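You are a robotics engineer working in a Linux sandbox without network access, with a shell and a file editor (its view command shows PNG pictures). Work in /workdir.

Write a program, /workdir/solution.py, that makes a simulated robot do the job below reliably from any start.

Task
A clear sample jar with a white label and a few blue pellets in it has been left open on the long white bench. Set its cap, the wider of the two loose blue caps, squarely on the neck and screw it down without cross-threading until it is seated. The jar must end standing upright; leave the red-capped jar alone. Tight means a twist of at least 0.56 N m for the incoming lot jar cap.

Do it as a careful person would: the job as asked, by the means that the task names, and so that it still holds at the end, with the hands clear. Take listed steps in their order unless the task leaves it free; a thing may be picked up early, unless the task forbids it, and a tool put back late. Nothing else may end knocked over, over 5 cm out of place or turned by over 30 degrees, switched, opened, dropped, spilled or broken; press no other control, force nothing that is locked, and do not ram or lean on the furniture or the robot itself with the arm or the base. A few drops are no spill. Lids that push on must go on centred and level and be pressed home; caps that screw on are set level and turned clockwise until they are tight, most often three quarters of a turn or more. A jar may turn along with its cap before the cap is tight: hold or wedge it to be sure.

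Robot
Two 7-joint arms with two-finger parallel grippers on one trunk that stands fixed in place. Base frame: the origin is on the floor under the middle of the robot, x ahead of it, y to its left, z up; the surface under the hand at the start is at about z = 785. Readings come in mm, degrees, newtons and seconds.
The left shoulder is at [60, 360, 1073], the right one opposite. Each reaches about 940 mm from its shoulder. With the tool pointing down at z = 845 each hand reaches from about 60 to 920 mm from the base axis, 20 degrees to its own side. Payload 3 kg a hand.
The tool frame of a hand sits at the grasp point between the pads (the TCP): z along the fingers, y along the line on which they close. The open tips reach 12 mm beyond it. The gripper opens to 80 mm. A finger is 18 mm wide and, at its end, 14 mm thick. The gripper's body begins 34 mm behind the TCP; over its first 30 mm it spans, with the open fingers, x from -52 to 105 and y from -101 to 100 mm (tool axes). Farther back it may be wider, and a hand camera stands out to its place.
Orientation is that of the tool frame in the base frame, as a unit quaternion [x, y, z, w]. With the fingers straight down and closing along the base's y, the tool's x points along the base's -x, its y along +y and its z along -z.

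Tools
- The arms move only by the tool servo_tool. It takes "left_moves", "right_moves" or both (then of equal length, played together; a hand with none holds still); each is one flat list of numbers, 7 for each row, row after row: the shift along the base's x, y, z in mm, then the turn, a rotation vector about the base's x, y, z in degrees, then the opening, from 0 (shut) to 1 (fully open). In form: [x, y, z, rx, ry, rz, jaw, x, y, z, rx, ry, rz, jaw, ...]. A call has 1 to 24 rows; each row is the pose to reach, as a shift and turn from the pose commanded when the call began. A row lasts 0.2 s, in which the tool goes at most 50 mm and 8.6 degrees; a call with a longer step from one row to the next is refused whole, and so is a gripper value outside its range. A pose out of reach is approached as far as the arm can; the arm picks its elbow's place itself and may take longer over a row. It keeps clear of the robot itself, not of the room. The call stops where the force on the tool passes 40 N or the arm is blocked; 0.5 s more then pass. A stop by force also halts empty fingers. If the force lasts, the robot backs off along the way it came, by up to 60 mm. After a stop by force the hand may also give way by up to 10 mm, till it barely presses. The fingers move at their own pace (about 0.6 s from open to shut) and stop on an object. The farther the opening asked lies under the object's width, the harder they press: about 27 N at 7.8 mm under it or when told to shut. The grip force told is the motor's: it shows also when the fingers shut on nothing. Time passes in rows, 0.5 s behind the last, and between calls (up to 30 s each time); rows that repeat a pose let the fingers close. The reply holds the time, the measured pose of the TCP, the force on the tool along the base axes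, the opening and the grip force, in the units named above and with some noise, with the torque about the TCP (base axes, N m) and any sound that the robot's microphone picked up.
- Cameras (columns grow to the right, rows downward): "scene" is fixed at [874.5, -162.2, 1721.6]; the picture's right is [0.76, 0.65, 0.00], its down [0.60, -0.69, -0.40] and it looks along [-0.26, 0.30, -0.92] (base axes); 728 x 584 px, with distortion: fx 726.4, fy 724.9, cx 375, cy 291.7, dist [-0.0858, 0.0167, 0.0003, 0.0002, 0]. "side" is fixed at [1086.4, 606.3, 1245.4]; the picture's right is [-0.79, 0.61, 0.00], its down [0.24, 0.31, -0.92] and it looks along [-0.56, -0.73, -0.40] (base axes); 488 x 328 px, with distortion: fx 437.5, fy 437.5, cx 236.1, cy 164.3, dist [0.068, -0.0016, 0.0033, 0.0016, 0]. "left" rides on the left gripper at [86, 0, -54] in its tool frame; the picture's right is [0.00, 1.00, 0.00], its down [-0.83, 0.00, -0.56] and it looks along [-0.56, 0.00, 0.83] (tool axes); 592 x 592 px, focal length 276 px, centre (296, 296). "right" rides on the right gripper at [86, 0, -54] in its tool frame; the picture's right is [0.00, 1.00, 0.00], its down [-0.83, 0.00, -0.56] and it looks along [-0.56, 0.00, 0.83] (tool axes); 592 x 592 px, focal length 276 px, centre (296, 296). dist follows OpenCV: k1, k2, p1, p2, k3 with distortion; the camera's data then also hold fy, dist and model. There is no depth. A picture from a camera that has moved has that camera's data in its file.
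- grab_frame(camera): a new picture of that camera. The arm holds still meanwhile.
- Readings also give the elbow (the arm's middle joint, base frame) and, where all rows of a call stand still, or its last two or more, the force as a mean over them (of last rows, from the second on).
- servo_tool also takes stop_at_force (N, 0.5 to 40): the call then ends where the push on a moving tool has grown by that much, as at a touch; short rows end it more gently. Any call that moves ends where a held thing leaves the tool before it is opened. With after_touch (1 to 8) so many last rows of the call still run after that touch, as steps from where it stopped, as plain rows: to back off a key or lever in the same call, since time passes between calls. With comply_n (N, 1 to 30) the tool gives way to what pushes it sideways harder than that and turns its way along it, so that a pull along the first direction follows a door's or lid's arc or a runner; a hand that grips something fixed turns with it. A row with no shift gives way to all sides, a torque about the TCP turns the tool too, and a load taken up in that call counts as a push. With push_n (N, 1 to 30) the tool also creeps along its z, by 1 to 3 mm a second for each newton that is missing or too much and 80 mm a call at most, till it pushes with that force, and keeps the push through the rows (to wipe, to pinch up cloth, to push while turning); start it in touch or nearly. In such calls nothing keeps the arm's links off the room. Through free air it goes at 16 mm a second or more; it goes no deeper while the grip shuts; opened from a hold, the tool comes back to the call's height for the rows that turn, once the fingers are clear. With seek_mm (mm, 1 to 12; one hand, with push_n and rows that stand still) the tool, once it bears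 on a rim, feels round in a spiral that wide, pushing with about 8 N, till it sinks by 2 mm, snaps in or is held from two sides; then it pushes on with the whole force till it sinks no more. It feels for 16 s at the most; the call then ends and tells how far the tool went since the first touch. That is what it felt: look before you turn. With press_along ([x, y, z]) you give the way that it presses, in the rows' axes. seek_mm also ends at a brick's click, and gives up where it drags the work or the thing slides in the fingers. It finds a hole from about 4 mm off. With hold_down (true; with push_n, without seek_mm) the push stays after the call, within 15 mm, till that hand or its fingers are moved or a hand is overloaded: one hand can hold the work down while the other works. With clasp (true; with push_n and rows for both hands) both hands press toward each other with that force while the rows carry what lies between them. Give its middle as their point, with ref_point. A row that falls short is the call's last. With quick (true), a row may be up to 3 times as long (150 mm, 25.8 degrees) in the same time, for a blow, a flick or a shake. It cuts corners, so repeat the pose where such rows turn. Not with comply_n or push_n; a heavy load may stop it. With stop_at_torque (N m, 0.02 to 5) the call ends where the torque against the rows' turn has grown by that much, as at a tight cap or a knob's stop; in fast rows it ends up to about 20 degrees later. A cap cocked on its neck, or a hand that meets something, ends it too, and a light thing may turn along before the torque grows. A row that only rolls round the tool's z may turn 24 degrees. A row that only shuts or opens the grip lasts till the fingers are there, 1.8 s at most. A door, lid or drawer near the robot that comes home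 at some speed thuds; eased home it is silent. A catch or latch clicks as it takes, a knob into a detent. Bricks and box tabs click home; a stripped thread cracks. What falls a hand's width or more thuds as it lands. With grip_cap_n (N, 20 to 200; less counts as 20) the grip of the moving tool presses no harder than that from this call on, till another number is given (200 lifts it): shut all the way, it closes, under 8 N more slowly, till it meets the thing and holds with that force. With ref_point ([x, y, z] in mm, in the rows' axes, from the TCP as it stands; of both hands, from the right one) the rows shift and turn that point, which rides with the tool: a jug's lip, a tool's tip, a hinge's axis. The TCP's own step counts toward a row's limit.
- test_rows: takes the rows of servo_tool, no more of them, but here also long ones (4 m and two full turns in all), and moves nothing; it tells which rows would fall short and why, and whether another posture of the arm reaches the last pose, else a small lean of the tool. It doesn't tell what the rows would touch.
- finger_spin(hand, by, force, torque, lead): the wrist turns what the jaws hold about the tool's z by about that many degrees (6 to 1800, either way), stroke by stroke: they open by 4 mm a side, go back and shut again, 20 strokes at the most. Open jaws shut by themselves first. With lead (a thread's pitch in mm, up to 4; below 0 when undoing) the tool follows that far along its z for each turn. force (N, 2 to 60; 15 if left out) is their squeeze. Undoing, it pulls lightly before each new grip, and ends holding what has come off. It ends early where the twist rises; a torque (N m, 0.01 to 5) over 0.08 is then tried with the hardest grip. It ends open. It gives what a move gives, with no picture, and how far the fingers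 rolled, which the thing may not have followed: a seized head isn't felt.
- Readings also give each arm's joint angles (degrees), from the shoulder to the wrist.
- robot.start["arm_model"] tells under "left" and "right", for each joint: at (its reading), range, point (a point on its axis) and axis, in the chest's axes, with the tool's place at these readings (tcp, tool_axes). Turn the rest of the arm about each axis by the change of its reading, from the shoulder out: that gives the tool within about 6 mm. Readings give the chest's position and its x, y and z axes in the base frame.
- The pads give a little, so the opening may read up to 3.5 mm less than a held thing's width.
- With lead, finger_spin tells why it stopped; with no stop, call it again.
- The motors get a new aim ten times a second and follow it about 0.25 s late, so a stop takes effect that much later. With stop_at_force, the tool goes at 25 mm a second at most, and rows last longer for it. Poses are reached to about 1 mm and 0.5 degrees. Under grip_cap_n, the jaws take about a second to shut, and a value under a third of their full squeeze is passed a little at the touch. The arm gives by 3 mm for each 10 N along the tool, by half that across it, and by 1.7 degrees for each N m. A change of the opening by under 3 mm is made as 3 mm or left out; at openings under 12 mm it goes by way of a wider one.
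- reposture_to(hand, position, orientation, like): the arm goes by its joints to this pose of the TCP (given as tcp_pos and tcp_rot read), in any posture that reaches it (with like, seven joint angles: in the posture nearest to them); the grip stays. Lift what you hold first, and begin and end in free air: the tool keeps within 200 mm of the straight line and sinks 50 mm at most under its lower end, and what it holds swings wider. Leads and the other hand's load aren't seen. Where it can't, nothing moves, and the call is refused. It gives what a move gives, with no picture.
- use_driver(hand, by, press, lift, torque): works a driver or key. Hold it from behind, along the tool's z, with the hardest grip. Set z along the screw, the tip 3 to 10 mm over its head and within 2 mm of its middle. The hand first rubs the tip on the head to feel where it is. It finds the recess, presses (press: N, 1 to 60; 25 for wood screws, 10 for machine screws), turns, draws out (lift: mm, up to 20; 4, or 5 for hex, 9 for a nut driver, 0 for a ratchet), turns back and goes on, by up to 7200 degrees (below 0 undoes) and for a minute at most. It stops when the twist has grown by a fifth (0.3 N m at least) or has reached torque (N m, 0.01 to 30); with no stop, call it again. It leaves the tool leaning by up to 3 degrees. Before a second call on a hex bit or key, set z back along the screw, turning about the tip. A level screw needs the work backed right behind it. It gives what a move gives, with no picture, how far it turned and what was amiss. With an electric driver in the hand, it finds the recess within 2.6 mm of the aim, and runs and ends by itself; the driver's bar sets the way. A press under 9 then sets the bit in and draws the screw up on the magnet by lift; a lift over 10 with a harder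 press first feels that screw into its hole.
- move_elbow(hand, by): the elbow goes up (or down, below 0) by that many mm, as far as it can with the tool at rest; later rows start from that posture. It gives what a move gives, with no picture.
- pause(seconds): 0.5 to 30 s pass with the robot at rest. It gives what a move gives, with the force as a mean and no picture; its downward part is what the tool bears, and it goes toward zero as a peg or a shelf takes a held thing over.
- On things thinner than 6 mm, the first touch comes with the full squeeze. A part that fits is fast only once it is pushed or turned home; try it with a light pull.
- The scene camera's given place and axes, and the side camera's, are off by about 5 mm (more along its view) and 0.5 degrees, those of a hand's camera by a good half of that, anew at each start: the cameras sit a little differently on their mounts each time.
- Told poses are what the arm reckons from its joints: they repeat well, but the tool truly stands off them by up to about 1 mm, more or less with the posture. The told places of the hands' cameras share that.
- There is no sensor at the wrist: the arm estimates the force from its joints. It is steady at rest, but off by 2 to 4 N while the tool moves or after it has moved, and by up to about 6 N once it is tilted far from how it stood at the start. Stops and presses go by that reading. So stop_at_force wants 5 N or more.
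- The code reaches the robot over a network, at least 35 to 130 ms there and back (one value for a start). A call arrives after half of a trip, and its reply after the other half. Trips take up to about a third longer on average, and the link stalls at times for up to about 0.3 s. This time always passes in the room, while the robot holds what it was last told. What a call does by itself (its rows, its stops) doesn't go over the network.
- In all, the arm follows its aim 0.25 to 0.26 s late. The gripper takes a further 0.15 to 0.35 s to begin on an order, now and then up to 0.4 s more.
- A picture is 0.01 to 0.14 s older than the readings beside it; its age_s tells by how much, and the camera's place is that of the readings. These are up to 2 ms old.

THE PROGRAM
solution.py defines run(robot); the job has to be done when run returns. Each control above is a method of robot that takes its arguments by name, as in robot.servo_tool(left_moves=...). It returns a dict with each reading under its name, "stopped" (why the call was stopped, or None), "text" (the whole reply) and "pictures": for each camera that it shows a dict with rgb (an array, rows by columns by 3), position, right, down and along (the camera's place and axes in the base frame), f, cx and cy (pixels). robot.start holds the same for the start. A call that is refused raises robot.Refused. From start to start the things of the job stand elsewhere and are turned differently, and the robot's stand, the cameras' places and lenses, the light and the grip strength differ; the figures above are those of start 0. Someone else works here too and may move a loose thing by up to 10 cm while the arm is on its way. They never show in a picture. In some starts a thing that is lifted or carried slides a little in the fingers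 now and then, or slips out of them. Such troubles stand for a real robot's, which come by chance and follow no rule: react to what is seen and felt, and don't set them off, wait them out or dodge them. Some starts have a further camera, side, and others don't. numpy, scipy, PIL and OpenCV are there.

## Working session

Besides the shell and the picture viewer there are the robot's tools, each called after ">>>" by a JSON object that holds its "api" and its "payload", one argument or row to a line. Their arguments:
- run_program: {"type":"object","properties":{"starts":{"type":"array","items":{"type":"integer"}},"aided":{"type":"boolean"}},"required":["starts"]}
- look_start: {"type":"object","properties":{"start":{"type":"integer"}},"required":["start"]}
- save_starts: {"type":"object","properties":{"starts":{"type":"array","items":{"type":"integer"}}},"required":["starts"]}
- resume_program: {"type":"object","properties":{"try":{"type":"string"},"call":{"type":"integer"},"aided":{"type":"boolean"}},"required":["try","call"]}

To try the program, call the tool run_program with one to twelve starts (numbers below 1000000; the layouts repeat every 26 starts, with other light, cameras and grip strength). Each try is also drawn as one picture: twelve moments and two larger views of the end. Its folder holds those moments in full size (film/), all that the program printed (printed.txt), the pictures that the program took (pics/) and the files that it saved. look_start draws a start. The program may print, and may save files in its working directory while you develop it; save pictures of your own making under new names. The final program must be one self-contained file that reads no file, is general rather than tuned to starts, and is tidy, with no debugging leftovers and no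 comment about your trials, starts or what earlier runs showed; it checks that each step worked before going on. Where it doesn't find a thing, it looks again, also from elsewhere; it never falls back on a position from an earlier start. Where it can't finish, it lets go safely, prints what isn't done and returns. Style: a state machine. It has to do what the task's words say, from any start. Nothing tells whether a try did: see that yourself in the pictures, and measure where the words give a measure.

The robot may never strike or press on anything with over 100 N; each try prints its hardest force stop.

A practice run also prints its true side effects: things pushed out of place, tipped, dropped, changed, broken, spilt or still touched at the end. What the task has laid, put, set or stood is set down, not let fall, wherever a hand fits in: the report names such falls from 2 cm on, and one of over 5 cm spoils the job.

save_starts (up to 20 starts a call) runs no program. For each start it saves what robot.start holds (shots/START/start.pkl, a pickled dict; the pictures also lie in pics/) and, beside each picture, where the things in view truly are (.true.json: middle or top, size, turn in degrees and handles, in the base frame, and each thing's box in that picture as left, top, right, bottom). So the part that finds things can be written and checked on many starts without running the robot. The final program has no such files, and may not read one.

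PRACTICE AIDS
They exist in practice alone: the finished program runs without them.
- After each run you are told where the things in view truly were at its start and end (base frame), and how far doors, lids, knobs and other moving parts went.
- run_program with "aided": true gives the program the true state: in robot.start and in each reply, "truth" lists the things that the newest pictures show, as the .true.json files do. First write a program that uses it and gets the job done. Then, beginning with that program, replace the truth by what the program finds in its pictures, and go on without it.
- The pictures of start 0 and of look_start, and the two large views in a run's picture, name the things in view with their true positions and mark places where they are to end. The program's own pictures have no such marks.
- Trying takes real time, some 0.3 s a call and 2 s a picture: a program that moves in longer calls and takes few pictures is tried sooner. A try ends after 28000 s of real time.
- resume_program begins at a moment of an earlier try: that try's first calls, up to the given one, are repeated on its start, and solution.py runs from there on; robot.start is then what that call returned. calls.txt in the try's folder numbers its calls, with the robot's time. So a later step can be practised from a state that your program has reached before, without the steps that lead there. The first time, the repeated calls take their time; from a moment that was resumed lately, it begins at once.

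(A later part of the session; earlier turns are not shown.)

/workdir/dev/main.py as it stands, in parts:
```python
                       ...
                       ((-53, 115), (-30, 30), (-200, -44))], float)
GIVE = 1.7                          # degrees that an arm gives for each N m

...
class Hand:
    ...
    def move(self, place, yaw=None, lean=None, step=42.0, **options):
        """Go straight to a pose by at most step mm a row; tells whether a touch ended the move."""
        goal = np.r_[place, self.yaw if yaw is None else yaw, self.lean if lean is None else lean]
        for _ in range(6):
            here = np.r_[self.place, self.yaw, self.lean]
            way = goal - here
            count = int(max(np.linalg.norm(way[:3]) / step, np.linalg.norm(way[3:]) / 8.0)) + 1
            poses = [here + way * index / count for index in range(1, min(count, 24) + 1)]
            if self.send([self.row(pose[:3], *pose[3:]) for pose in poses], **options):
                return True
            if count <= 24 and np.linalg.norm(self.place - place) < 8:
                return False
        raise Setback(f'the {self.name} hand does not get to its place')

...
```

>>> {"api": "run_program", "payload": {
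  "starts": [0,4],
  "aided": true
}}

```text
start 0: the program ran to its end; ended at 163 s after 151 calls; force stops 0; side effects: lot jar was pushed out of place; picture: runs/017_start0/film.png
truly, at the start (base frame, mm): incoming lot jar middle [877.0, 130.0, 827.0], turned -132.0 degrees; incoming lot jar cap middle [780.0, -100.0, 792.0], turned -90.0 degrees; retain jar cap middle [895.0, -435.0, 856.0], turned -90.0 degrees; gloss meter button middle [980.0, -120.0, 859.0], slid to -0.0 (shut 0.0, open 4.0); retain jar middle [895.0, -435.0, 822.0], turned -90.0 degrees; gloss meter middle [980.0, -120.0, 820.0], turned -90.0 degrees
truly, at the end (base frame, mm): incoming lot jar middle [723.0, 1.0, 827.0], turned -141.0 degrees; incoming lot jar cap middle [723.0, 1.0, 867.0], turned 40.0 degrees; gloss meter button middle [980.0, -120.0, 859.0], slid to -0.0 (shut 0.0, open 4.0); gloss meter middle [980.0, -120.0, 820.0], turned -90.0 degrees; retain jar cap middle [895.0, -435.0, 856.0], turned -90.0 degrees; colour meter power switch middle [1005.0, -233.0, 829.0], turned to -0.0 degrees (shut 0.0, open 24.0); retain jar middle [895.0, -435.0, 822.0], turned -90.0 degrees; test block middle [1025.0, 140.0, 791.0], turned 78.0 degrees; test block middle [1025.0, 200.0, 791.0], turned 60.0 degrees; test block middle [1025.0, 80.0, 791.0], turned 96.0 degrees; moulded cap middle [930.0, -500.0, 794.0], turned -90.0 degrees; white reference tile middle [1080.0, -120.0, 789.0], turned -90.0 degrees; sample cup middle [1070.0, -10.0, 821.0], turned -90.0 degrees; test bar middle [950.0, 506.0, 831.0], turned -90.0 degrees
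truly, parts that move: gloss meter button slides from 0 (shut) to 4 (open) mm: -0 at the start, -0 to -0 on the way, -0 at the end; hardness tester power switch turns from 0 (shut) to 24 (open) degrees: -0 at the start, -0 to -0 on the way, -0 at the end; hardness tester knob slides from 0 (shut) to 28 (open) mm: -0 at the start, -0 to -0 on the way, -0 at the end; gauge top drawer slides from 0 (shut) to 410 (open) mm: 0 at the start, 0 to 0 on the way, 0 at the end; colour meter power switch turns from 0 (shut) to 24 (open) degrees: -0 at the start, -0 to -0 on the way, -0 at the end; colour meter start button slides from 0 (shut) to 4 (open) mm: -0 at the start, -0 to -0 on the way, -0 at the end; colour meter calibrate button slides from 0 (shut) to 4 (open) mm: -0 at the start, -0 to -0 on the way, -0 at the end
TIGHTEN: the right hand does not get to its place
RECOVER: the right hand does not get to its place
RECOVER: the right hand does not get to its place
RECOVER: the right hand does not get to its place
RECOVER: the right hand does not get to its place
RECOVER: the right hand does not get to its place
RECOVER: the right hand does not get to its place
RECOVER: the right hand does not get to its place
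RECOVER: the right hand does not get to its place
RECOVER: the right hand does not get to its place
RECOVER: the right hand does not get to its place
The hands could not be drawn clear: the right hand does not get to its place
Not done: the cap is on the jar but not tight.

start 4: the program ran to its end; ended at 164 s after 154 calls; force stops 0; side effects: none; picture: runs/017_start4/film.png
truly, at the start (base frame, mm): incoming lot jar middle [824.0, 27.0, 827.0], turned 55.0 degrees
truly, at the end (base frame, mm): incoming lot jar middle [722.0, 1.0, 827.0], turned 52.0 degrees; incoming lot jar cap middle [722.0, 1.0, 866.0], turned 40.0 degrees; gloss meter button middle [1030.0, -120.0, 859.0], slid to -0.0 (shut 0.0, open 4.0); retain jar cap middle [945.0, -435.0, 856.0], turned -90.0 degrees; gloss meter middle [1030.0, -120.0, 820.0], turned -90.0 degrees; retain jar middle [945.0, -435.0, 822.0], turned -90.0 degrees
truly, parts that move: gauge top drawer slides from 0 (shut) to 410 (open) mm: 0 at the start, 0 to 0 on the way, 0 at the end; gloss meter button slides from 0 (shut) to 4 (open) mm: -0 at the start, -0 to -0 on the way, -0 at the end; hardness tester knob slides from 0 (shut) to 28 (open) mm: -0 at the start, -0 to -0 on the way, -0 at the end; colour meter power switch turns from 0 (shut) to 24 (open) degrees: -0 at the start, -0 to -0 on the way, -0 at the end; colour meter start button slides from 0 (shut) to 4 (open) mm: -0 at the start, -0 to -0 on the way, -0 at the end; colour meter calibrate button slides from 0 (shut) to 4 (open) mm: -0 at the start, -0 to -0 on the way, -0 at the end
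TIGHTEN: the right hand does not get to its place
RECOVER: the right hand does not get to its place
RECOVER: the right hand does not get to its place
RECOVER: the right hand does not get to its place
RECOVER: the right hand does not get to its place
RECOVER: the right hand does not get to its place
RECOVER: the right hand does not get to its place
RECOVER: the right hand does not get to its place
RECOVER: the right hand does not get to its place
RECOVER: the right hand does not get to its place
RECOVER: the right hand does not get to its place
The hands could not be drawn clear: the right hand does not get to its place
Not done: the cap is on the jar but not tight.
```

```bash
cd /workdir && for s in 0 4; do sed -n '/== pick_cap/,$p' runs/017_start$s/log.txt | head -52 | cut -c1-200; done; cat runs/017_start0/calls.txt | sed -n 60,75p
```

```text
== pick_cap
    t55.9 r n12 [ 720.3 -199.5  925.9] F [-0.1 -1.   0.9] gap 80.0 0.0 [] 
  pic10 right JAR [720   0 827] y-132 t0 CAP [ 721 -200  792] y-91 t0
   > find_cap [ 720.4 -199.4]
  pic11 left JAR [720   0 827] y-132 t0 CAP [ 721 -200  792] y-91 t0
   > find_open_jar [719.3   3.7]
    t57.7 r n3 [ 719.8 -199.2  839.9] F [ 0.  -0.7  1.6] gap 80.0 0.0 [] 
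  pic12 right JAR [720   0 827] y-132 t0 CAP [ 721 -200  792] y-91 t0
   > find_cap [ 720.6 -199.6]
    t60.0 r n1 [ 720.4 -200.   800.5] F [0.1 0.3 2.2] gap 80.0 0.0 ['stop_at_force'] 
  pic13 right JAR [720   0 827] y-132 t0 CAP [ 721 -200  792] y-91 t0
    t63.2 r n12 [ 720.7 -199.9  799.8] F [1.4 0.1 1.7] gap 80.0 0.0 [] 
    t65.1 r n2 [ 721.3 -199.5  799.6] F [1.1 0.2 2.1] gap 55.0 27.0 [] 
  pic14 right JAR [720   0 827] y-132 t0 CAP [ 721 -200  793] y-91 t0
   > crossing [ 721.  -198.7]
== set_cap
    t67.1 r n5 [ 720.8 -200.   898.4] F [ 0.5 -0.1  2. ] gap 55.0 26.7 [] 
    t69.6 r n9 [720.1   0.7 898.3] F [0.2 0.3 1. ] gap 55.0 27.2 [] 
  pic15 left JAR [720   0 827] y-132 t0 CAP [720   1 892] y-91 t0
   > find_open_jar [719.8   4.4]
  pic16 right JAR [720   0 827] y-132 t0 CAP [720   1 892] y-91 t0
   > cap_slide [ 0.5  0.1 -0.6] 145.0
    t70.9 r n1 [720.2   0.6 895.2] F [0.2 0.2 2. ] gap 55.0 26.2 [] 
    t71.7 r n1 [720.    0.4 891. ] F [ 0.3 -0.4  2. ] gap 55.0 27.0 [] 
    t72.5 r n1 [719.7   0.8 887.1] F [-0.3  0.4  1.8] gap 55.0 26.7 [] 
    t74.9 r n8 [719.9   0.6 875.7] F [-0.7  0.5  2. ] gap 55.0 27.6 ['stop_at_force'] stopped in row 8 (right hand): the force on the tool changed by as much as was a
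  pic17 right JAR [720   0 828] y-132 t0 CAP [720   0 869] y-91 t0
   > cap_slide [ 0.4  0.  -0.5] 145.0
== run_down
    t76.4 r n3 [720.3   0.9 875.6] F [-2.8 -1.5 11.2] gap 55.0 27.3 ['push_n'] 
    t79.8 r n14 [720.8   1.9 874.3] F [-1.9 -0.3 15.5] gap 55.0 27.1 ['push_n'] 
    t83.2 r n14 [721.9   1.6 873.3] F [ 1.5  1.5 15. ] gap 55.0 27.1 ['push_n'] 
    t84.8 r n1 [722.    1.2 873.4] F [0.1 0.6 1. ] gap 80.0 0.1 [] 
    t85.8 r n2 [719.8   0.6 934.6] F [ 0.8 -0.7  0.2] gap 80.0 0.1 [] 
    t86.6 r n1 [722.    2.1 946.4] F [ 0.9 -0.8  1.5] gap 80.0 0.0 [] 
== tighten
    t92.1 r n24 [762.1 -63.6 966.8] F [ 1.1 -0.5  0.9] gap 80.0 0.0 [] 
    t93.9 r n24 [761.9 -64.2 967. ] F [ 2.2 -0.3  1.3] gap 80.0 0.1 [] 
    t94.7 r n24 [761.2 -64.9 967.1] F [ 1.8 -0.6  0.8] gap 80.0 0.2 [] 
    t95.5 r n24 [760.6 -65.2 966.5] F [ 1.5 -1.   0.5] gap 80.0 0.0 [] 
    t96.2 r n24 [759.6 -65.5 966.3] F [ 1.7 -1.1  0.2] gap 80.0 0.0 [] 
    t97.0 r n24 [758.3 -65.4 965.2] F [ 1.9 -0.8  0.6] gap 80.0 0.0 [] 
!! Setback('the right hand does not get to its place')
== recover
    t97.8 r n1 [758.4 -65.4 965.3] F [ 2.  -0.8  0.9] gap 80.0 0.1 [] 
    t98.6 r n24 [756.8 -66.8 965.5] F [ 2.4 -0.9  0.6] gap 80.0 0.1 [] 
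    t99.4 r n24 [755.4 -68.  965.4] F [2.2 0.  0.8] gap 80.0 0.0 [] 
    t100.2 r n24 [753.7 -69.5 965.2] F [ 2.4 -0.2  1.5] gap 80.0 0.0 [] 
    t101.0 r n24 [751.7 -70.6 964.9] F [2.1 0.1 0.6] gap 80.0 0.1 [] 
    t102.6 r n24 [749.9 -71.4 964. ] F [ 1.9 -1.   1.5] gap 80.0 0.1 [] 
    t104.2 r n24 [748.9 -72.8 964.1] F [ 2.  -0.1  1.5] gap 80.0 0.1 [] 
!! Setback('the right hand does not get to its place')
== pick_cap
    t55.9 r n12 [ 719.7 -199.7  925.2] F [0.7 0.3 0.6] gap 80.0 0.1 [] 
  pic10 right JAR [720   0 827] y55 t0 CAP [ 720 -201  792] y-90 t0
   > find_cap [ 719.6 -200.8]
  pic11 left JAR [720   0 827] y55 t0 CAP [ 720 -201  792] y-90 t0
   > find_open_jar [720.    2.5]
    t57.6 r n3 [ 720.3 -200.9  840.6] F [0.3 0.8 0.8] gap 80.0 0.0 [] 
  pic12 right JAR [720   0 827] y55 t0 CAP [ 720 -201  792] y-90 t0
   > find_cap [ 719.8 -200.2]
    t60.1 r n1 [ 719.2 -200.4  798.7] F [ 1.9 -0.1  0.6] gap 80.0 0.2 ['stop_at_force'] 
  pic13 right JAR [720   0 827] y55 t0 CAP [ 720 -201  792] y-90 t0
    t63.4 r n12 [ 719.9 -200.2  801.2] F [ 1.1  0.4 -1.2] gap 80.0 0.0 [] 
    t65.3 r n2 [ 720.  -200.6  801. ] F [ 0.7  0.  -1. ] gap 54.7 36.9 [] 
  pic14 right JAR [720   0 827] y55 t0 CAP [ 720 -201  793] y-90 t0
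   > crossing [ 720.  -199.9]
== set_cap
    t67.3 r n5 [ 719.9 -200.1  899.9] F [ 0.6 -0.9  0.5] gap 54.7 36.6 [] 
    t69.8 r n9 [719.4   0.1 899.1] F [ 0.  -1.2 -1.5] gap 54.7 36.8 [] 
  pic15 left JAR [720   0 827] y55 t0 CAP [719   0 891] y-90 t0
   > find_open_jar [720.6   3.8]
  pic16 right JAR [720   0 827] y55 t0 CAP [719   0 891] y-90 t0
   > cap_slide [ 0.   0.5 -0.2] 144.8
    t71.2 r n1 [720.1   0.3 895.9] F [ 1.3 -0.3  0.5] gap 54.7 36.9 [] 
    t72.0 r n1 [719.8   0.4 893.1] F [ 1.  -0.9  0.9] gap 54.7 36.7 [] 
    t72.9 r n1 [719.9   0.3 888.7] F [ 0.6 -0.7  2.4] gap 54.7 36.6 [] 
    t75.1 r n8 [720.6   0.1 877.3] F [-1.9 -1.3  7.2] gap 54.7 37.4 ['stop_at_force'] 
  pic17 right JAR [721   0 827] y55 t0 CAP [721   0 869] y-90 t0
   > cap_slide [ 0.1  0.  -0.3] 144.8
== run_down
    t76.6 r n3 [720.5   0.1 877.2] F [-1.  -0.9 12. ] gap 54.7 37.0 ['push_n'] 
    t80.0 r n14 [721.1   0.9 875.9] F [ 0.5 -1.  14.1] gap 54.7 36.4 ['push_n'] 
    t83.5 r n14 [721.7   1.1 874.7] F [-1.  -3.3 13.3] gap 54.7 37.6 ['push_n'] 
    t85.1 r n1 [721.6   1.2 874.7] F [-0.4 -1.2 -0.7] gap 79.6 0.1 [] 
    t86.1 r n2 [720.    0.  935.2] F [ 0.5 -1.4 -0.5] gap 79.6 0.1 [] 
    t86.9 r n1 [721.1   1.3 945.5] F [ 0.6  0.4 -1.1] gap 79.6 0.1 [] 
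== tighten
    t92.4 r n24 [762.5 -63.5 967.3] F [ 0.1 -1.1 -0.3] gap 79.6 0.1 [] 
    t93.9 r n24 [762.5 -64.7 966.3] F [ 1.4 -1.5  1.4] gap 79.6 0.1 [] 
    t94.9 r n24 [761.3 -64.6 966.8] F [ 1.1 -1.6  0.5] gap 79.6 0.1 [] 
    t95.7 r n24 [760.6 -64.8 966.8] F [ 1.3 -1.2  0.8] gap 79.6 0.0 [] 
    t96.5 r n24 [759.8 -66.3 966. ] F [ 1.4 -0.4  0.7] gap 79.6 0.1 [] 
    t97.4 r n24 [758.4 -65.9 965.8] F [ 1.1 -0.3  0.6] gap 79.6 0.0 [] 
!! Setback('the right hand does not get to its place')
== recover
    t98.2 r n1 [758.5 -66.  965.9] F [ 1.1 -0.4  0.6] gap 79.6 0.0 [] 
    t99.2 r n24 [756.6 -66.8 965.7] F [ 1.5 -0.2  0.6] gap 79.6 0.1 [] 
    t100.0 r n24 [755.  -67.6 965.5] F [ 1.   0.7 -0.9] gap 79.6 0.1 [] 
    t100.8 r n24 [754.2 -68.9 965.7] F [ 1.5  0.6 -0.1] gap 79.6 0.0 [] 
    t101.7 r n24 [752.2 -70.  965.8] F [ 1.4 -0.1  1. ] gap 79.6 0.0 [] 
    t102.5 r n24 [751.2 -71.2 965. ] F [1.2 0.1 1.1] gap 79.6 0.0 [] 
    t103.3 r n24 [749.6 -72.6 964.9] F [ 1.6 -0.9 -0.1] gap 79.6 0.0 [] 
!! Setback('the right hand does not get to its place')
60 72.5 s servo_tool
61 74.9 s servo_tool
62 75.0 s grab_frame
63 76.4 s servo_tool
64 79.8 s servo_tool
65 83.2 s servo_tool
66 84.8 s servo_tool
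67 85.8 s servo_tool
68 86.6 s servo_tool
69 92.1 s servo_tool
70 93.9 s servo_tool
71 94.7 s servo_tool
72 95.5 s servo_tool
73 96.2 s servo_tool
74 97.0 s servo_tool
75 97.8 s servo_tool
```

View /workdir/runs/017_start0/film.png

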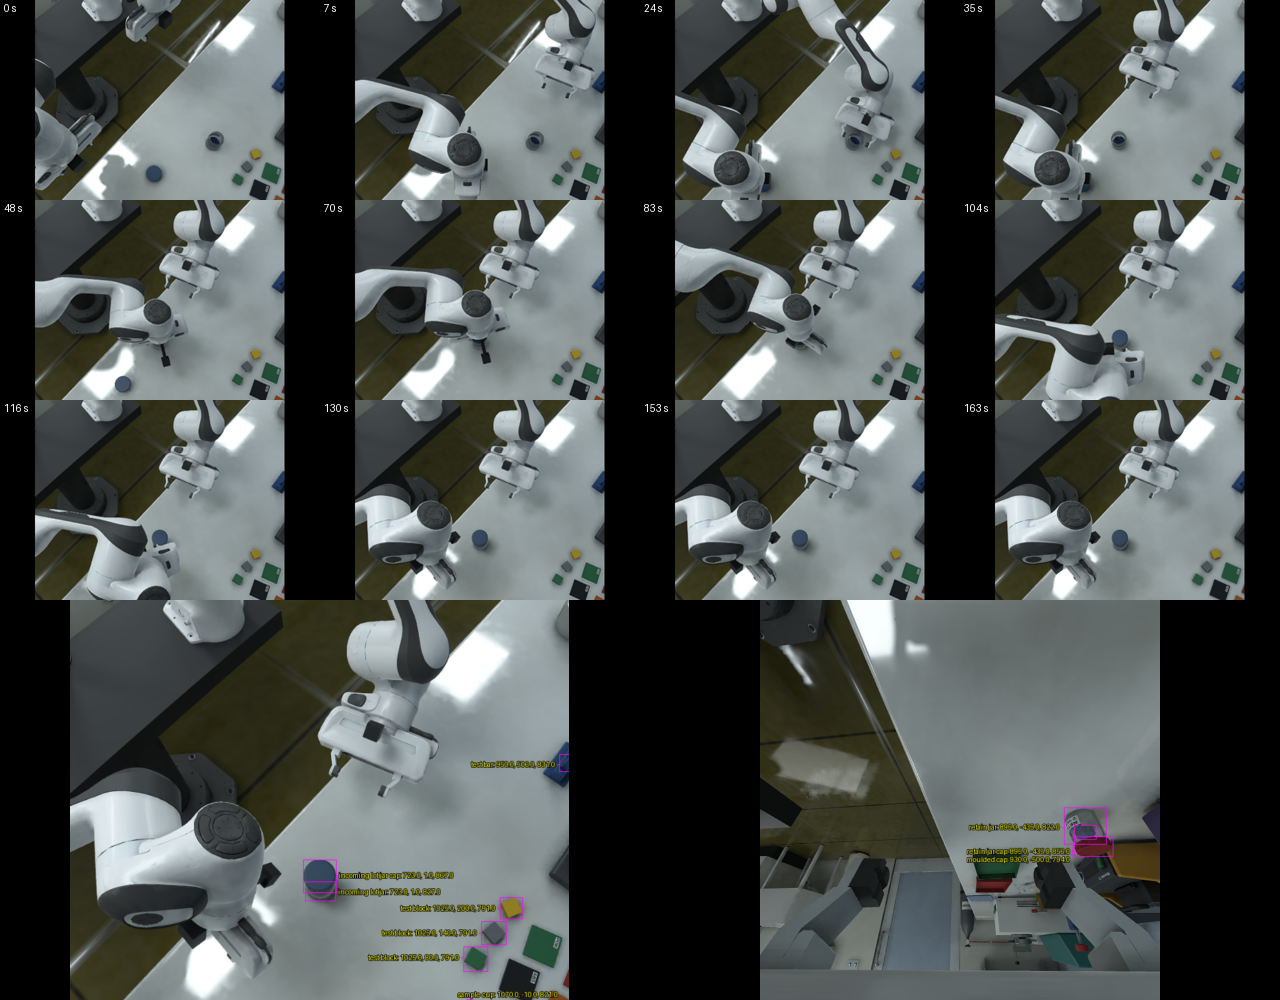

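```bash
cd /workdir && python - <<'E'
s=open('dev/main.py').read()
def rep(a,b,n=1):
    global s
    assert s.count(a)==n,(s.count(a),a)
    s=s.replace(a,b)
rep("min(count, 24) + 1)","min(count, MAX_ROWS) + 1)")
rep("if count <= 24 and","if count <= MAX_ROWS and")
rep("GIVE = 1.7 ","MAX_ROWS = 21                       # keeps the turn of one call under half a circle\nGIVE = 1.7 ")
open('dev/main.py','w').write(s)
E
cat dev/main.py dev/wrap.py > solution.py; python -c "import solution"
```

```text
(no output)
```

>>> {"api": "run_program", "payload": {
  "starts": [0,4],
  "aided": true
}}

```text
start 0: the program ran to its end; ended at 178 s after 139 calls; force stops 0; side effects: none; picture: runs/018_start0/film.png
truly, at the start (base frame, mm): incoming lot jar middle [877.0, 130.0, 827.0], turned -132.0 degrees; incoming lot jar cap middle [780.0, -100.0, 792.0], turned -90.0 degrees; retain jar cap middle [895.0, -435.0, 856.0], turned -90.0 degrees; gloss meter button middle [980.0, -120.0, 859.0], slid to -0.0 (shut 0.0, open 4.0); retain jar middle [895.0, -435.0, 822.0], turned -90.0 degrees; gloss meter middle [980.0, -120.0, 820.0], turned -90.0 degrees
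truly, at the end (base frame, mm): incoming lot jar middle [877.0, 133.0, 827.0], turned -152.0 degrees; incoming lot jar cap middle [877.0, 133.0, 866.0], turned -30.0 degrees; test block middle [1025.0, 200.0, 791.0], turned 60.0 degrees; test bar middle [950.0, 506.0, 831.0], turned -90.0 degrees; hardness tester knob middle [1100.0, 370.0, 966.0], slid to -0.0 (shut 0.0, open 28.0); test block middle [1025.0, 140.0, 791.0], turned 78.0 degrees; test bar middle [950.0, 540.0, 831.0], turned -90.0 degrees; plain bar rack middle [950.0, 540.0, 800.0], turned -90.0 degrees; hardness tester middle [1133.0, 355.0, 935.0], turned -90.0 degrees; test bar middle [950.0, 574.0, 831.0], turned -90.0 degrees; test block middle [1025.0, 80.0, 791.0], turned 96.0 degrees; test plaque middle [1110.0, 180.0, 787.0], turned -75.0 degrees; retain jar cap middle [895.0, -435.0, 856.0], turned -90.0 degrees; retain jar middle [895.0, -435.0, 822.0], turned -90.0 degrees; test plaque middle [1110.0, 100.0, 787.0], turned -75.0 degrees; sample cup middle [1070.0, -10.0, 821.0], turned -90.0 degrees
truly, parts that move: gloss meter button slides from 0 (shut) to 4 (open) mm: -0 at the start, -0 to -0 on the way, -0 at the end; hardness tester power switch turns from 0 (shut) to 24 (open) degrees: -0 at the start, -0 to -0 on the way, -0 at the end; hardness tester knob slides from 0 (shut) to 28 (open) mm: -0 at the start, -0 to -0 on the way, -0 at the end; gauge top drawer slides from 0 (shut) to 410 (open) mm: 0 at the start, 0 to 0 on the way, 0 at the end; colour meter power switch turns from 0 (shut) to 24 (open) degrees: -0 at the start, -0 to -0 on the way, -0 at the end; colour meter start button slides from 0 (shut) to 4 (open) mm: -0 at the start, -0 to -0 on the way, -0 at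 the end; colour meter calibrate button slides from 0 (shut) to 4 (open) mm: -0 at the start, -0 to -0 on the way, -0 at the end
SET_CAP: the right hand lost its hold
Done: the cap is tight and the jar stands upright in its place.

start 4: the program ran to its end; ended at 130 s after 105 calls; force stops 0; side effects: none; picture: runs/018_start4/film.png
truly, at the start (base frame, mm): incoming lot jar middle [824.0, 27.0, 827.0], turned 55.0 degrees
truly, at the end (base frame, mm): incoming lot jar middle [824.0, 27.0, 827.0], turned 52.0 degrees; incoming lot jar cap middle [824.0, 27.0, 866.0], turned -3.0 degrees; test block middle [1075.0, 200.0, 791.0], turned 60.0 degrees; test block middle [1075.0, 140.0, 791.0], turned 78.0 degrees; test block middle [1075.0, 80.0, 791.0], turned 96.0 degrees; gauge top drawer middle [857.0, -30.0, 666.0], slid to 0.0 (shut 0.0, open 410.0); retain jar cap middle [945.0, -435.0, 856.0], turned -90.0 degrees; retain jar middle [945.0, -435.0, 822.0], turned -90.0 degrees; test plaque middle [1160.0, 180.0, 787.0], turned -75.0 degrees; gloss meter button middle [1030.0, -120.0, 859.0], slid to -0.0 (shut 0.0, open 4.0); sample cup middle [1120.0, -10.0, 821.0], turned -90.0 degrees; test plaque middle [1160.0, 100.0, 787.0], turned -75.0 degrees; gloss meter middle [1030.0, -120.0, 820.0], turned -90.0 degrees; hardness tester middle [1183.0, 355.0, 935.0], turned -90.0 degrees
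truly, parts that move: gauge top drawer slides from 0 (shut) to 410 (open) mm: 0 at the start, 0 to 0 on the way, 0 at the end; gloss meter button slides from 0 (shut) to 4 (open) mm: -0 at the start, -0 to -0 on the way, -0 at the end; hardness tester knob slides from 0 (shut) to 28 (open) mm: -0 at the start, -0 to -0 on the way, -0 at the end; colour meter power switch turns from 0 (shut) to 24 (open) degrees: -0 at the start, -0 to -0 on the way, -0 at the end; colour meter start button slides from 0 (shut) to 4 (open) mm: -0 at the start, -0 to -0 on the way, -0 at the end; colour meter calibrate button slides from 0 (shut) to 4 (open) mm: -0 at the start, -0 to -0 on the way, -0 at the end
Done: the cap is tight and the jar stands upright in its place.
```

```bash
cd /workdir && for s in 0 4; do sed -n '/== run_down/,$p' runs/018_start$s/log.txt | cut -c1-160; done; grep -B6 -A22 'lost its hold' runs/018_start0/log.txt | cut -c1-160
```

```text
== run_down
    t112.0 r n3 [720.    2.6 876. ] F [-3.1 -1.8 12.1] gap 55.4 27.0 ['push_n'] 
    t115.4 r n14 [721.7   3.5 874.3] F [-0.6 -2.1 15.6] gap 55.4 26.8 ['push_n'] 
    t119.0 r n14 [721.5   2.7 873.2] F [ 0.3 -1.  15.1] gap 55.4 27.2 ['push_n'] 
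    t120.6 r n1 [721.6   2.5 873.2] F [ 0.9 -0.9  0.8] gap 80.0 0.1 [] 
    t121.6 r n2 [719.7   2.4 936.7] F [ 0.8 -0.2  0.9] gap 80.0 0.1 [] 
    t122.4 r n1 [721.6   2.  944.9] F [1.1 0.  0. ] gap 80.0 0.0 [] 
== tighten
    t127.2 r n21 [757.3 -53.4 964.3] F [ 1.2 -0.2  1.1] gap 80.0 0.0 [] 
    t129.1 r n6 [767.3 -70.7 969.9] F [2.3 0.3 0.9] gap 80.0 0.0 [] 
    t130.3 l n3 [702.2  72.5 854.7] F [-1.6  1.   0.2] gap 80.0 0.1 [] 
  pic27 left JAR [723   2 827] y-142 t0 CAP [723   2 867] y28 t0
   > find_capped_jar [723.    3.7]
    t131.6 l n2 [711.   50.6 847.2] F [-0.4  1.8  1.2] gap 80.0 0.0 [] 
    t133.0 l n4 [722.    8.4 837.2] F [-1.   1.5  0.5] gap 80.0 0.0 [] 
    t134.9 l n2 [721.3   7.8 837.3] F [-1.1  1.5 -0.2] gap 54.7 27.4 [] 
    t136.1 r n3 [734.7 -15.2 894. ] F [0.8 0.  1.7] gap 80.0 0.1 [] 
    t137.9 r n1 [724.4   1.9 869.9] F [ 1.6 -1.3  2.3] gap 80.0 0.1 ['stop_at_force'] 
   > twist_signs [   16.    21. -6188.] 122.0
    t139.8 r n2 [724.1   2.2 870. ] F [-1.5 -2.3  2. ] gap 55.4 26.7 [] 
    t140.8 r n2 [724.2   1.8 870. ] F [-1.8 -2.7  3.9] gap 55.4 26.7 ['ref_point'] 
   > twist_signs [   33.    21. -6197.] 116.0
    t141.8 r n2 [723.8   0.9 869.9] F [-0.6 -1.4  2.1] gap 55.4 27.3 ['ref_point'] 
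   > twist_signs [   27.    25. -6188.] 110.0
    t142.8 r n2 [723.1   1.3 869.7] F [-0.9 -1.2  1.6] gap 55.4 27.0 ['ref_point'] 
   > twist_signs [   -4.    39. -6188.] 104.1
    t143.8 r n2 [723.2   1.4 869.7] F [-1.4 -2.3  1.8] gap 55.4 26.4 ['ref_point'] 
   > twist_signs [   12.    35. -6183.] 98.2
    t144.7 r n2 [722.7   1.1 869.6] F [-1.2 -2.9  1.1] gap 55.4 26.5 ['ref_point'] 
   > twist_signs [   47.    57. -6159.] 92.7
    t145.7 r n2 [722.4   1.4 869.6] F [ 0.1 -2.8  1.7] gap 55.4 27.2 ['ref_point'] 
   > twist_signs [   79.    78. -6134.] 87.0
    t146.7 r n2 [722.4   1.7 869.7] F [-2.2 -1.7  2. ] gap 55.4 26.6 ['ref_point'] 
   > twist_signs [   38.    51. -6168.] 83.3
    t147.7 r n2 [721.2   2.3 869.6] F [-1.6 -0.3  2.4] gap 55.4 26.7 ['ref_point'] 
   > twist_signs [   67.    79. -6127.] 77.6
    t148.7 r n2 [721.    2.7 869.5] F [-3.1 -1.2  1.9] gap 55.4 27.2 ['ref_point'] 
   > twist_signs [   86.    95. -6112.] 74.3
    t150.1 r n1 [721.    2.2 869.9] F [ 2.6 -2.1  2.5] gap 79.7 0.0 [] 
    t151.9 r n6 [736.6 -15.5 894.1] F [ 1.3 -0.4  0.9] gap 80.0 0.0 [] 
    t153.7 r n1 [724.1   2.3 869.9] F [ 2.1 -0.4  2.6] gap 80.0 0.1 ['stop_at_force'] 
   > twist_signs [   17.    20. -6194.] 121.7
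    t155.6 r n2 [723.9   2.1 869.9] F [ 2.3 -0.1  3.3] gap 55.4 26.5 [] 
    t156.6 r n2 [723.1   1.6 870. ] F [ 1.3 -0.8  2.5] gap 55.4 26.6 ['ref_point'] 
   > twist_signs [   96.   112. -6103.] 117.1
    t157.8 r n2 [723.    1.5 870. ] F [1.  0.3 2.7] gap 55.4 27.5 ['ref_point'] 
   > twist_signs [  106.   117. -6099.] 114.1
    t158.7 r n2 [723.4   0.6 869.8] F [ 2.1 -2.5  1.6] gap 55.0 25.9 ['ref_point'] 
   > twist_signs [   99.    91. -6122.] 110.2
    t160.5 r n2 [723.2   1.8 869.8] F [-0.9 -2.5  1.4] gap 55.0 25.5 ['ref_point'] 
   > twist_signs [  113.   112. -6112.] 106.6
    t161.5 r n2 [723.5   1.2 869.8] F [-2.2 -3.3  2.7] gap 55.0 25.5 ['ref_point'] 
   > twist_signs [  103.   114. -6103.] 103.4
    t162.5 r n2 [722.8   1.1 870. ] F [-1.3 -1.9  2.5] gap 54.7 25.8 ['ref_point'] 
   > twist_signs [  107.   138. -6095.] 99.9
    t163.7 r n1 [723.8   1.5 870.2] F [ 2.  -0.7  1.6] gap 79.7 0.0 [] 
    t165.1 r n4 [732.  -61.1 944.5] F [ 1.9 -1.5  1.2] gap 79.7 0.0 [] 
    t167.4 r n8 [ 620.3 -300.2  995.3] F [1.2 0.  1. ] gap 79.7 0.0 [] 
== return_jar
    t168.4 l n2 [721.4   8.5 844. ] F [-0.6  0.2 -1.2] gap 53.8 24.9 [] 
    t171.2 l n11 [876.1 135.6 843.3] F [-1.2  0.6 -1.9] gap 53.8 25.0 [] 
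    t173.3 l n5 [876.5 136.  837.3] F [-1.8  1.1  0.3] gap 53.8 24.9 ['stop_at_force'] stopped in row 5 (left hand): the force on the tool changed by as much as
    t174.5 l n1 [876.5 136.  837.2] F [-1.7  1.2 -0.1] gap 80.0 0.1 [] 
    t175.9 l n4 [858.8 201.4 855.7] F [-0.2 -0.2 -1.6] gap 80.0 0.1 [] 
    t177.3 l n3 [832.2 299.1 925.7] F [-0.5  0.8  0.4] gap 80.0 0.0 [] 
  pic28 left JAR [877 133 827] y-152 t0 CAP [877 133 866] y-30 t0
   > find_capped_jar [877.6 134.3]
== inspect
  pic29 left JAR [877 133 827] y-152 t0 CAP [877 133 866] y-30 t0
   > cap_level 856.65
== run_down
    t77.4 r n3 [720.2  -0.  876.1] F [-2.  -3.2 12.6] gap 54.5 36.2 ['push_n'] 
    t80.8 r n14 [721.7   0.3 874.8] F [-0.9 -1.4 14.1] gap 54.5 36.4 ['push_n'] 
    t84.3 r n14 [721.   -0.3 873.7] F [ 0.  -2.2 14.4] gap 54.5 36.0 ['push_n'] 
    t86.0 r n1 [721.    0.  873.2] F [ 0.  -0.4  0.4] gap 79.6 0.0 [] 
    t87.2 r n2 [719.3  -0.2 936.6] F [-0.3  0.5 -0.2] gap 79.6 0.1 [] 
    t88.0 r n1 [720.9  -0.6 943.7] F [0.7 0.  0.3] gap 79.6 0.0 [] 
== tighten
    t92.9 r n21 [757.1 -57.  965.4] F [0.2 0.4 0.8] gap 79.6 0.0 [] 
    t94.7 r n6 [767.3 -74.2 970.7] F [ 1.7 -0.7  2.3] gap 79.6 0.0 [] 
    t96.1 l n3 [702.2  70.3 854.5] F [-1.7  4.9 -3.6] gap 80.0 0.0 [] 
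  pic18 left JAR [721   1 827] y53 t0 CAP [721   1 866] y40 t0
   > find_capped_jar [720.7   1.6]
    t97.4 l n2 [708.1  48.3 846.5] F [-1.4  4.4 -2.9] gap 80.0 0.1 [] 
    t98.8 l n4 [719.8   6.5 837.3] F [-3.2  4.8 -4.1] gap 80.0 0.0 [] 
    t100.8 l n2 [719.8   6.3 836.6] F [-2.7  4.7 -3.4] gap 54.3 37.2 [] 
    t102.0 r n3 [732.3 -17.3 893.9] F [ 1.1 -1.5  1.4] gap 79.6 0.1 [] 
    t103.9 r n1 [722.3  -0.1 870.4] F [ 1.  -1.6  0. ] gap 79.6 0.0 ['stop_at_force'] 
   > twist_signs [   29.    -8. -6185.] 121.8
    t106.0 r n2 [721.5  -0.4 870.4] F [ 1.7 -1.1  1.2] gap 54.7 37.4 [] 
    t107.0 r n2 [721.3  -0.5 870.5] F [ 1.1 -0.5  0. ] gap 54.7 36.8 ['ref_point'] 
   > twist_signs [   37.   -13. -6172.] 115.9
    t108.0 r n2 [721.1  -0.5 870.3] F [ 0.8 -1.8 -0.5] gap 54.7 37.1 ['ref_point'] 
   > twist_signs [   35.   -17. -6172.] 110.0
    t109.0 r n2 [721.   -0.5 870.2] F [ 1.3 -1.4  1.4] gap 54.7 36.9 ['ref_point'] 
   > twist_signs [   44.    -4. -6159.] 104.2
    t110.1 r n2 [720.6  -0.5 870.4] F [ 1.  -2.   0.1] gap 54.7 37.0 ['ref_point'] 
   > twist_signs [   62.    24. -6141.] 98.3
    t111.1 r n2 [720.2  -0.4 870.4] F [ 0.2 -2.2 -1. ] gap 54.7 36.9 ['ref_point'] 
   > twist_signs [   64.    37. -6113.] 92.9
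    t112.1 r n2 [720.4  -0.2 870.3] F [-0.1 -2.9  1.7] gap 54.7 36.7 ['ref_point'] 
   > twist_signs [   89.    69. -6090.] 87.4
    t113.1 r n2 [719.8  -0.2 870.1] F [ 1.  -2.4  1.8] gap 54.7 37.0 ['ref_point'] 
   > twist_signs [   98.    73. -6080.] 84.1
    t114.2 r n2 [720.1  -0.5 870.1] F [-0.6 -3.8  1.1] gap 54.7 36.8 ['ref_point'] 
   > twist_signs [   89.    75. -6081.] 80.6
    t115.2 r n2 [719.5  -0.7 870.1] F [-0.5 -2.8 -0.1] gap 54.7 36.4 ['ref_point'] 
   > twist_signs [  107.    85. -6081.] 77.1
    t116.3 r n2 [719.4  -0.1 870.2] F [-1.7 -3.3  0.2] gap 54.5 36.1 ['ref_point'] 
   > twist_signs [  131.   106. -6064.] 73.9
    t117.5 r n1 [720.3  -1.  870.5] F [ 1.9 -2.4  1.5] gap 79.4 0.0 [] 
    t119.0 r n4 [700.5 -58.8 944.3] F [-0.1  0.3 -0.9] gap 79.6 0.1 [] 
    t121.0 r n7 [ 619.8 -300.7  995.7] F [1.  0.2 0. ] gap 79.6 0.0 [] 
== return_jar
    t122.1 l n2 [719.2   5.7 844. ] F [-1.   4.7 -4.6] gap 54.5 37.4 [] 
    t124.0 l n6 [822.6  32.8 842.7] F [-2.7  2.2 -4.1] gap 54.5 37.2 [] 
    t125.4 l n4 [822.7  32.8 837. ] F [-0.6  1.9  0.3] gap 54.5 36.7 ['stop_at_force'] 
    t126.4 l n1 [822.6  32.9 835.1] F [-1.   2.2 -2.9] gap 79.6 0.0 [] 
    t127.8 l n4 [805.1  97.5 853.6] F [ 0.4  4.1 -3. ] gap 79.6 0.0 [] 
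    t129.3 l n3 [778.5 196.2 926.7] F [ 0.5  2.5 -2.5] gap 79.6 0.1 [] 
  pic19 left JAR [824  27 827] y52 t0 CAP [824  27 866] y-3 t0
   > find_capped_jar [825.1  28.4]
== inspect
  pic20 left JAR [824  27 827] y52 t0 CAP [824  27 866] y-3 t0
   > cap_level 858.25
    t62.1 r n12 [ 724.1 -203.3  800.2] F [ 1.  -1.3  2.4] gap 80.0 0.0 [] 
    t64.0 r n2 [ 724.  -203.3  800.1] F [ 1.1 -1.4  2.4] gap 54.7 27.1 [] 
  pic14 right JAR [720   0 827] y-132 t0 CAP [ 724 -203  793] y-90 t0
   > crossing [ 724.4 -202.4]
== set_cap
    t66.1 r n5 [ 724.1 -203.3  898.5] F [ 1.3 -0.4  0.6] gap 45.8 0.1 [] 
!! Setback('the right hand lost its hold')
== recover
    t67.5 r n1 [ 723.7 -203.   899. ] F [1.7 0.2 1.2] gap 80.0 0.0 [] 
    t68.4 r n2 [ 723.9 -202.8  945.4] F [0.3 0.4 0.9] gap 80.0 0.0 [] 
    t71.4 r n12 [ 620.5 -300.2  995. ] F [ 0.2 -0.7  1.7] gap 80.0 0.1 [] 
== survey
  pic15 scene JAR [720   0 827] y-132 t0 CAP [ 724 -200  792] y-102 t0
   > find_open_jar [715.9  -2.3]
   > find_cap [ 720.8 -202.7]
  pic16 left JAR [720   0 827] y-132 t0 CAP [ 724 -200  792] y-102 t0
   > find_open_jar [719.8   2.8]
== park_cap
== fetch_jar
  pic17 left JAR [720   0 827] y-132 t0 CAP [ 724 -200  792] y-102 t0
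   > find_open_jar [720.    2.7]
== centre_jar
    t74.3 r n8 [718.7   2.5 925.1] F [ 0.3 -0.1  1.6] gap 80.0 0.1 [] 
  pic18 left JAR [720   0 827] y-132 t0 CAP [ 724 -200  792] y-102 t0
   > find_open_jar [720.    4.5]
    t75.5 r n1 [720.8   2.7 889.8] F [ 0.7 -1.   1.2] gap 80.0 0.2 [] 
    t77.9 r n2 [720.2   3.  845.1] F [ 1.1 -0.6  2.5] gap 80.0 0.1 ['stop_at_force'] 
    t79.8 r n2 [720.2   3.1 845.1] F [ 1.3 -0.7  2.3] gap 55.0 26.8 [] 
    t81.0 r n1 [720.2   3.1 845.1] F [ 1.4 -0.8  2.4] gap 80.0 0.1 [] 
```

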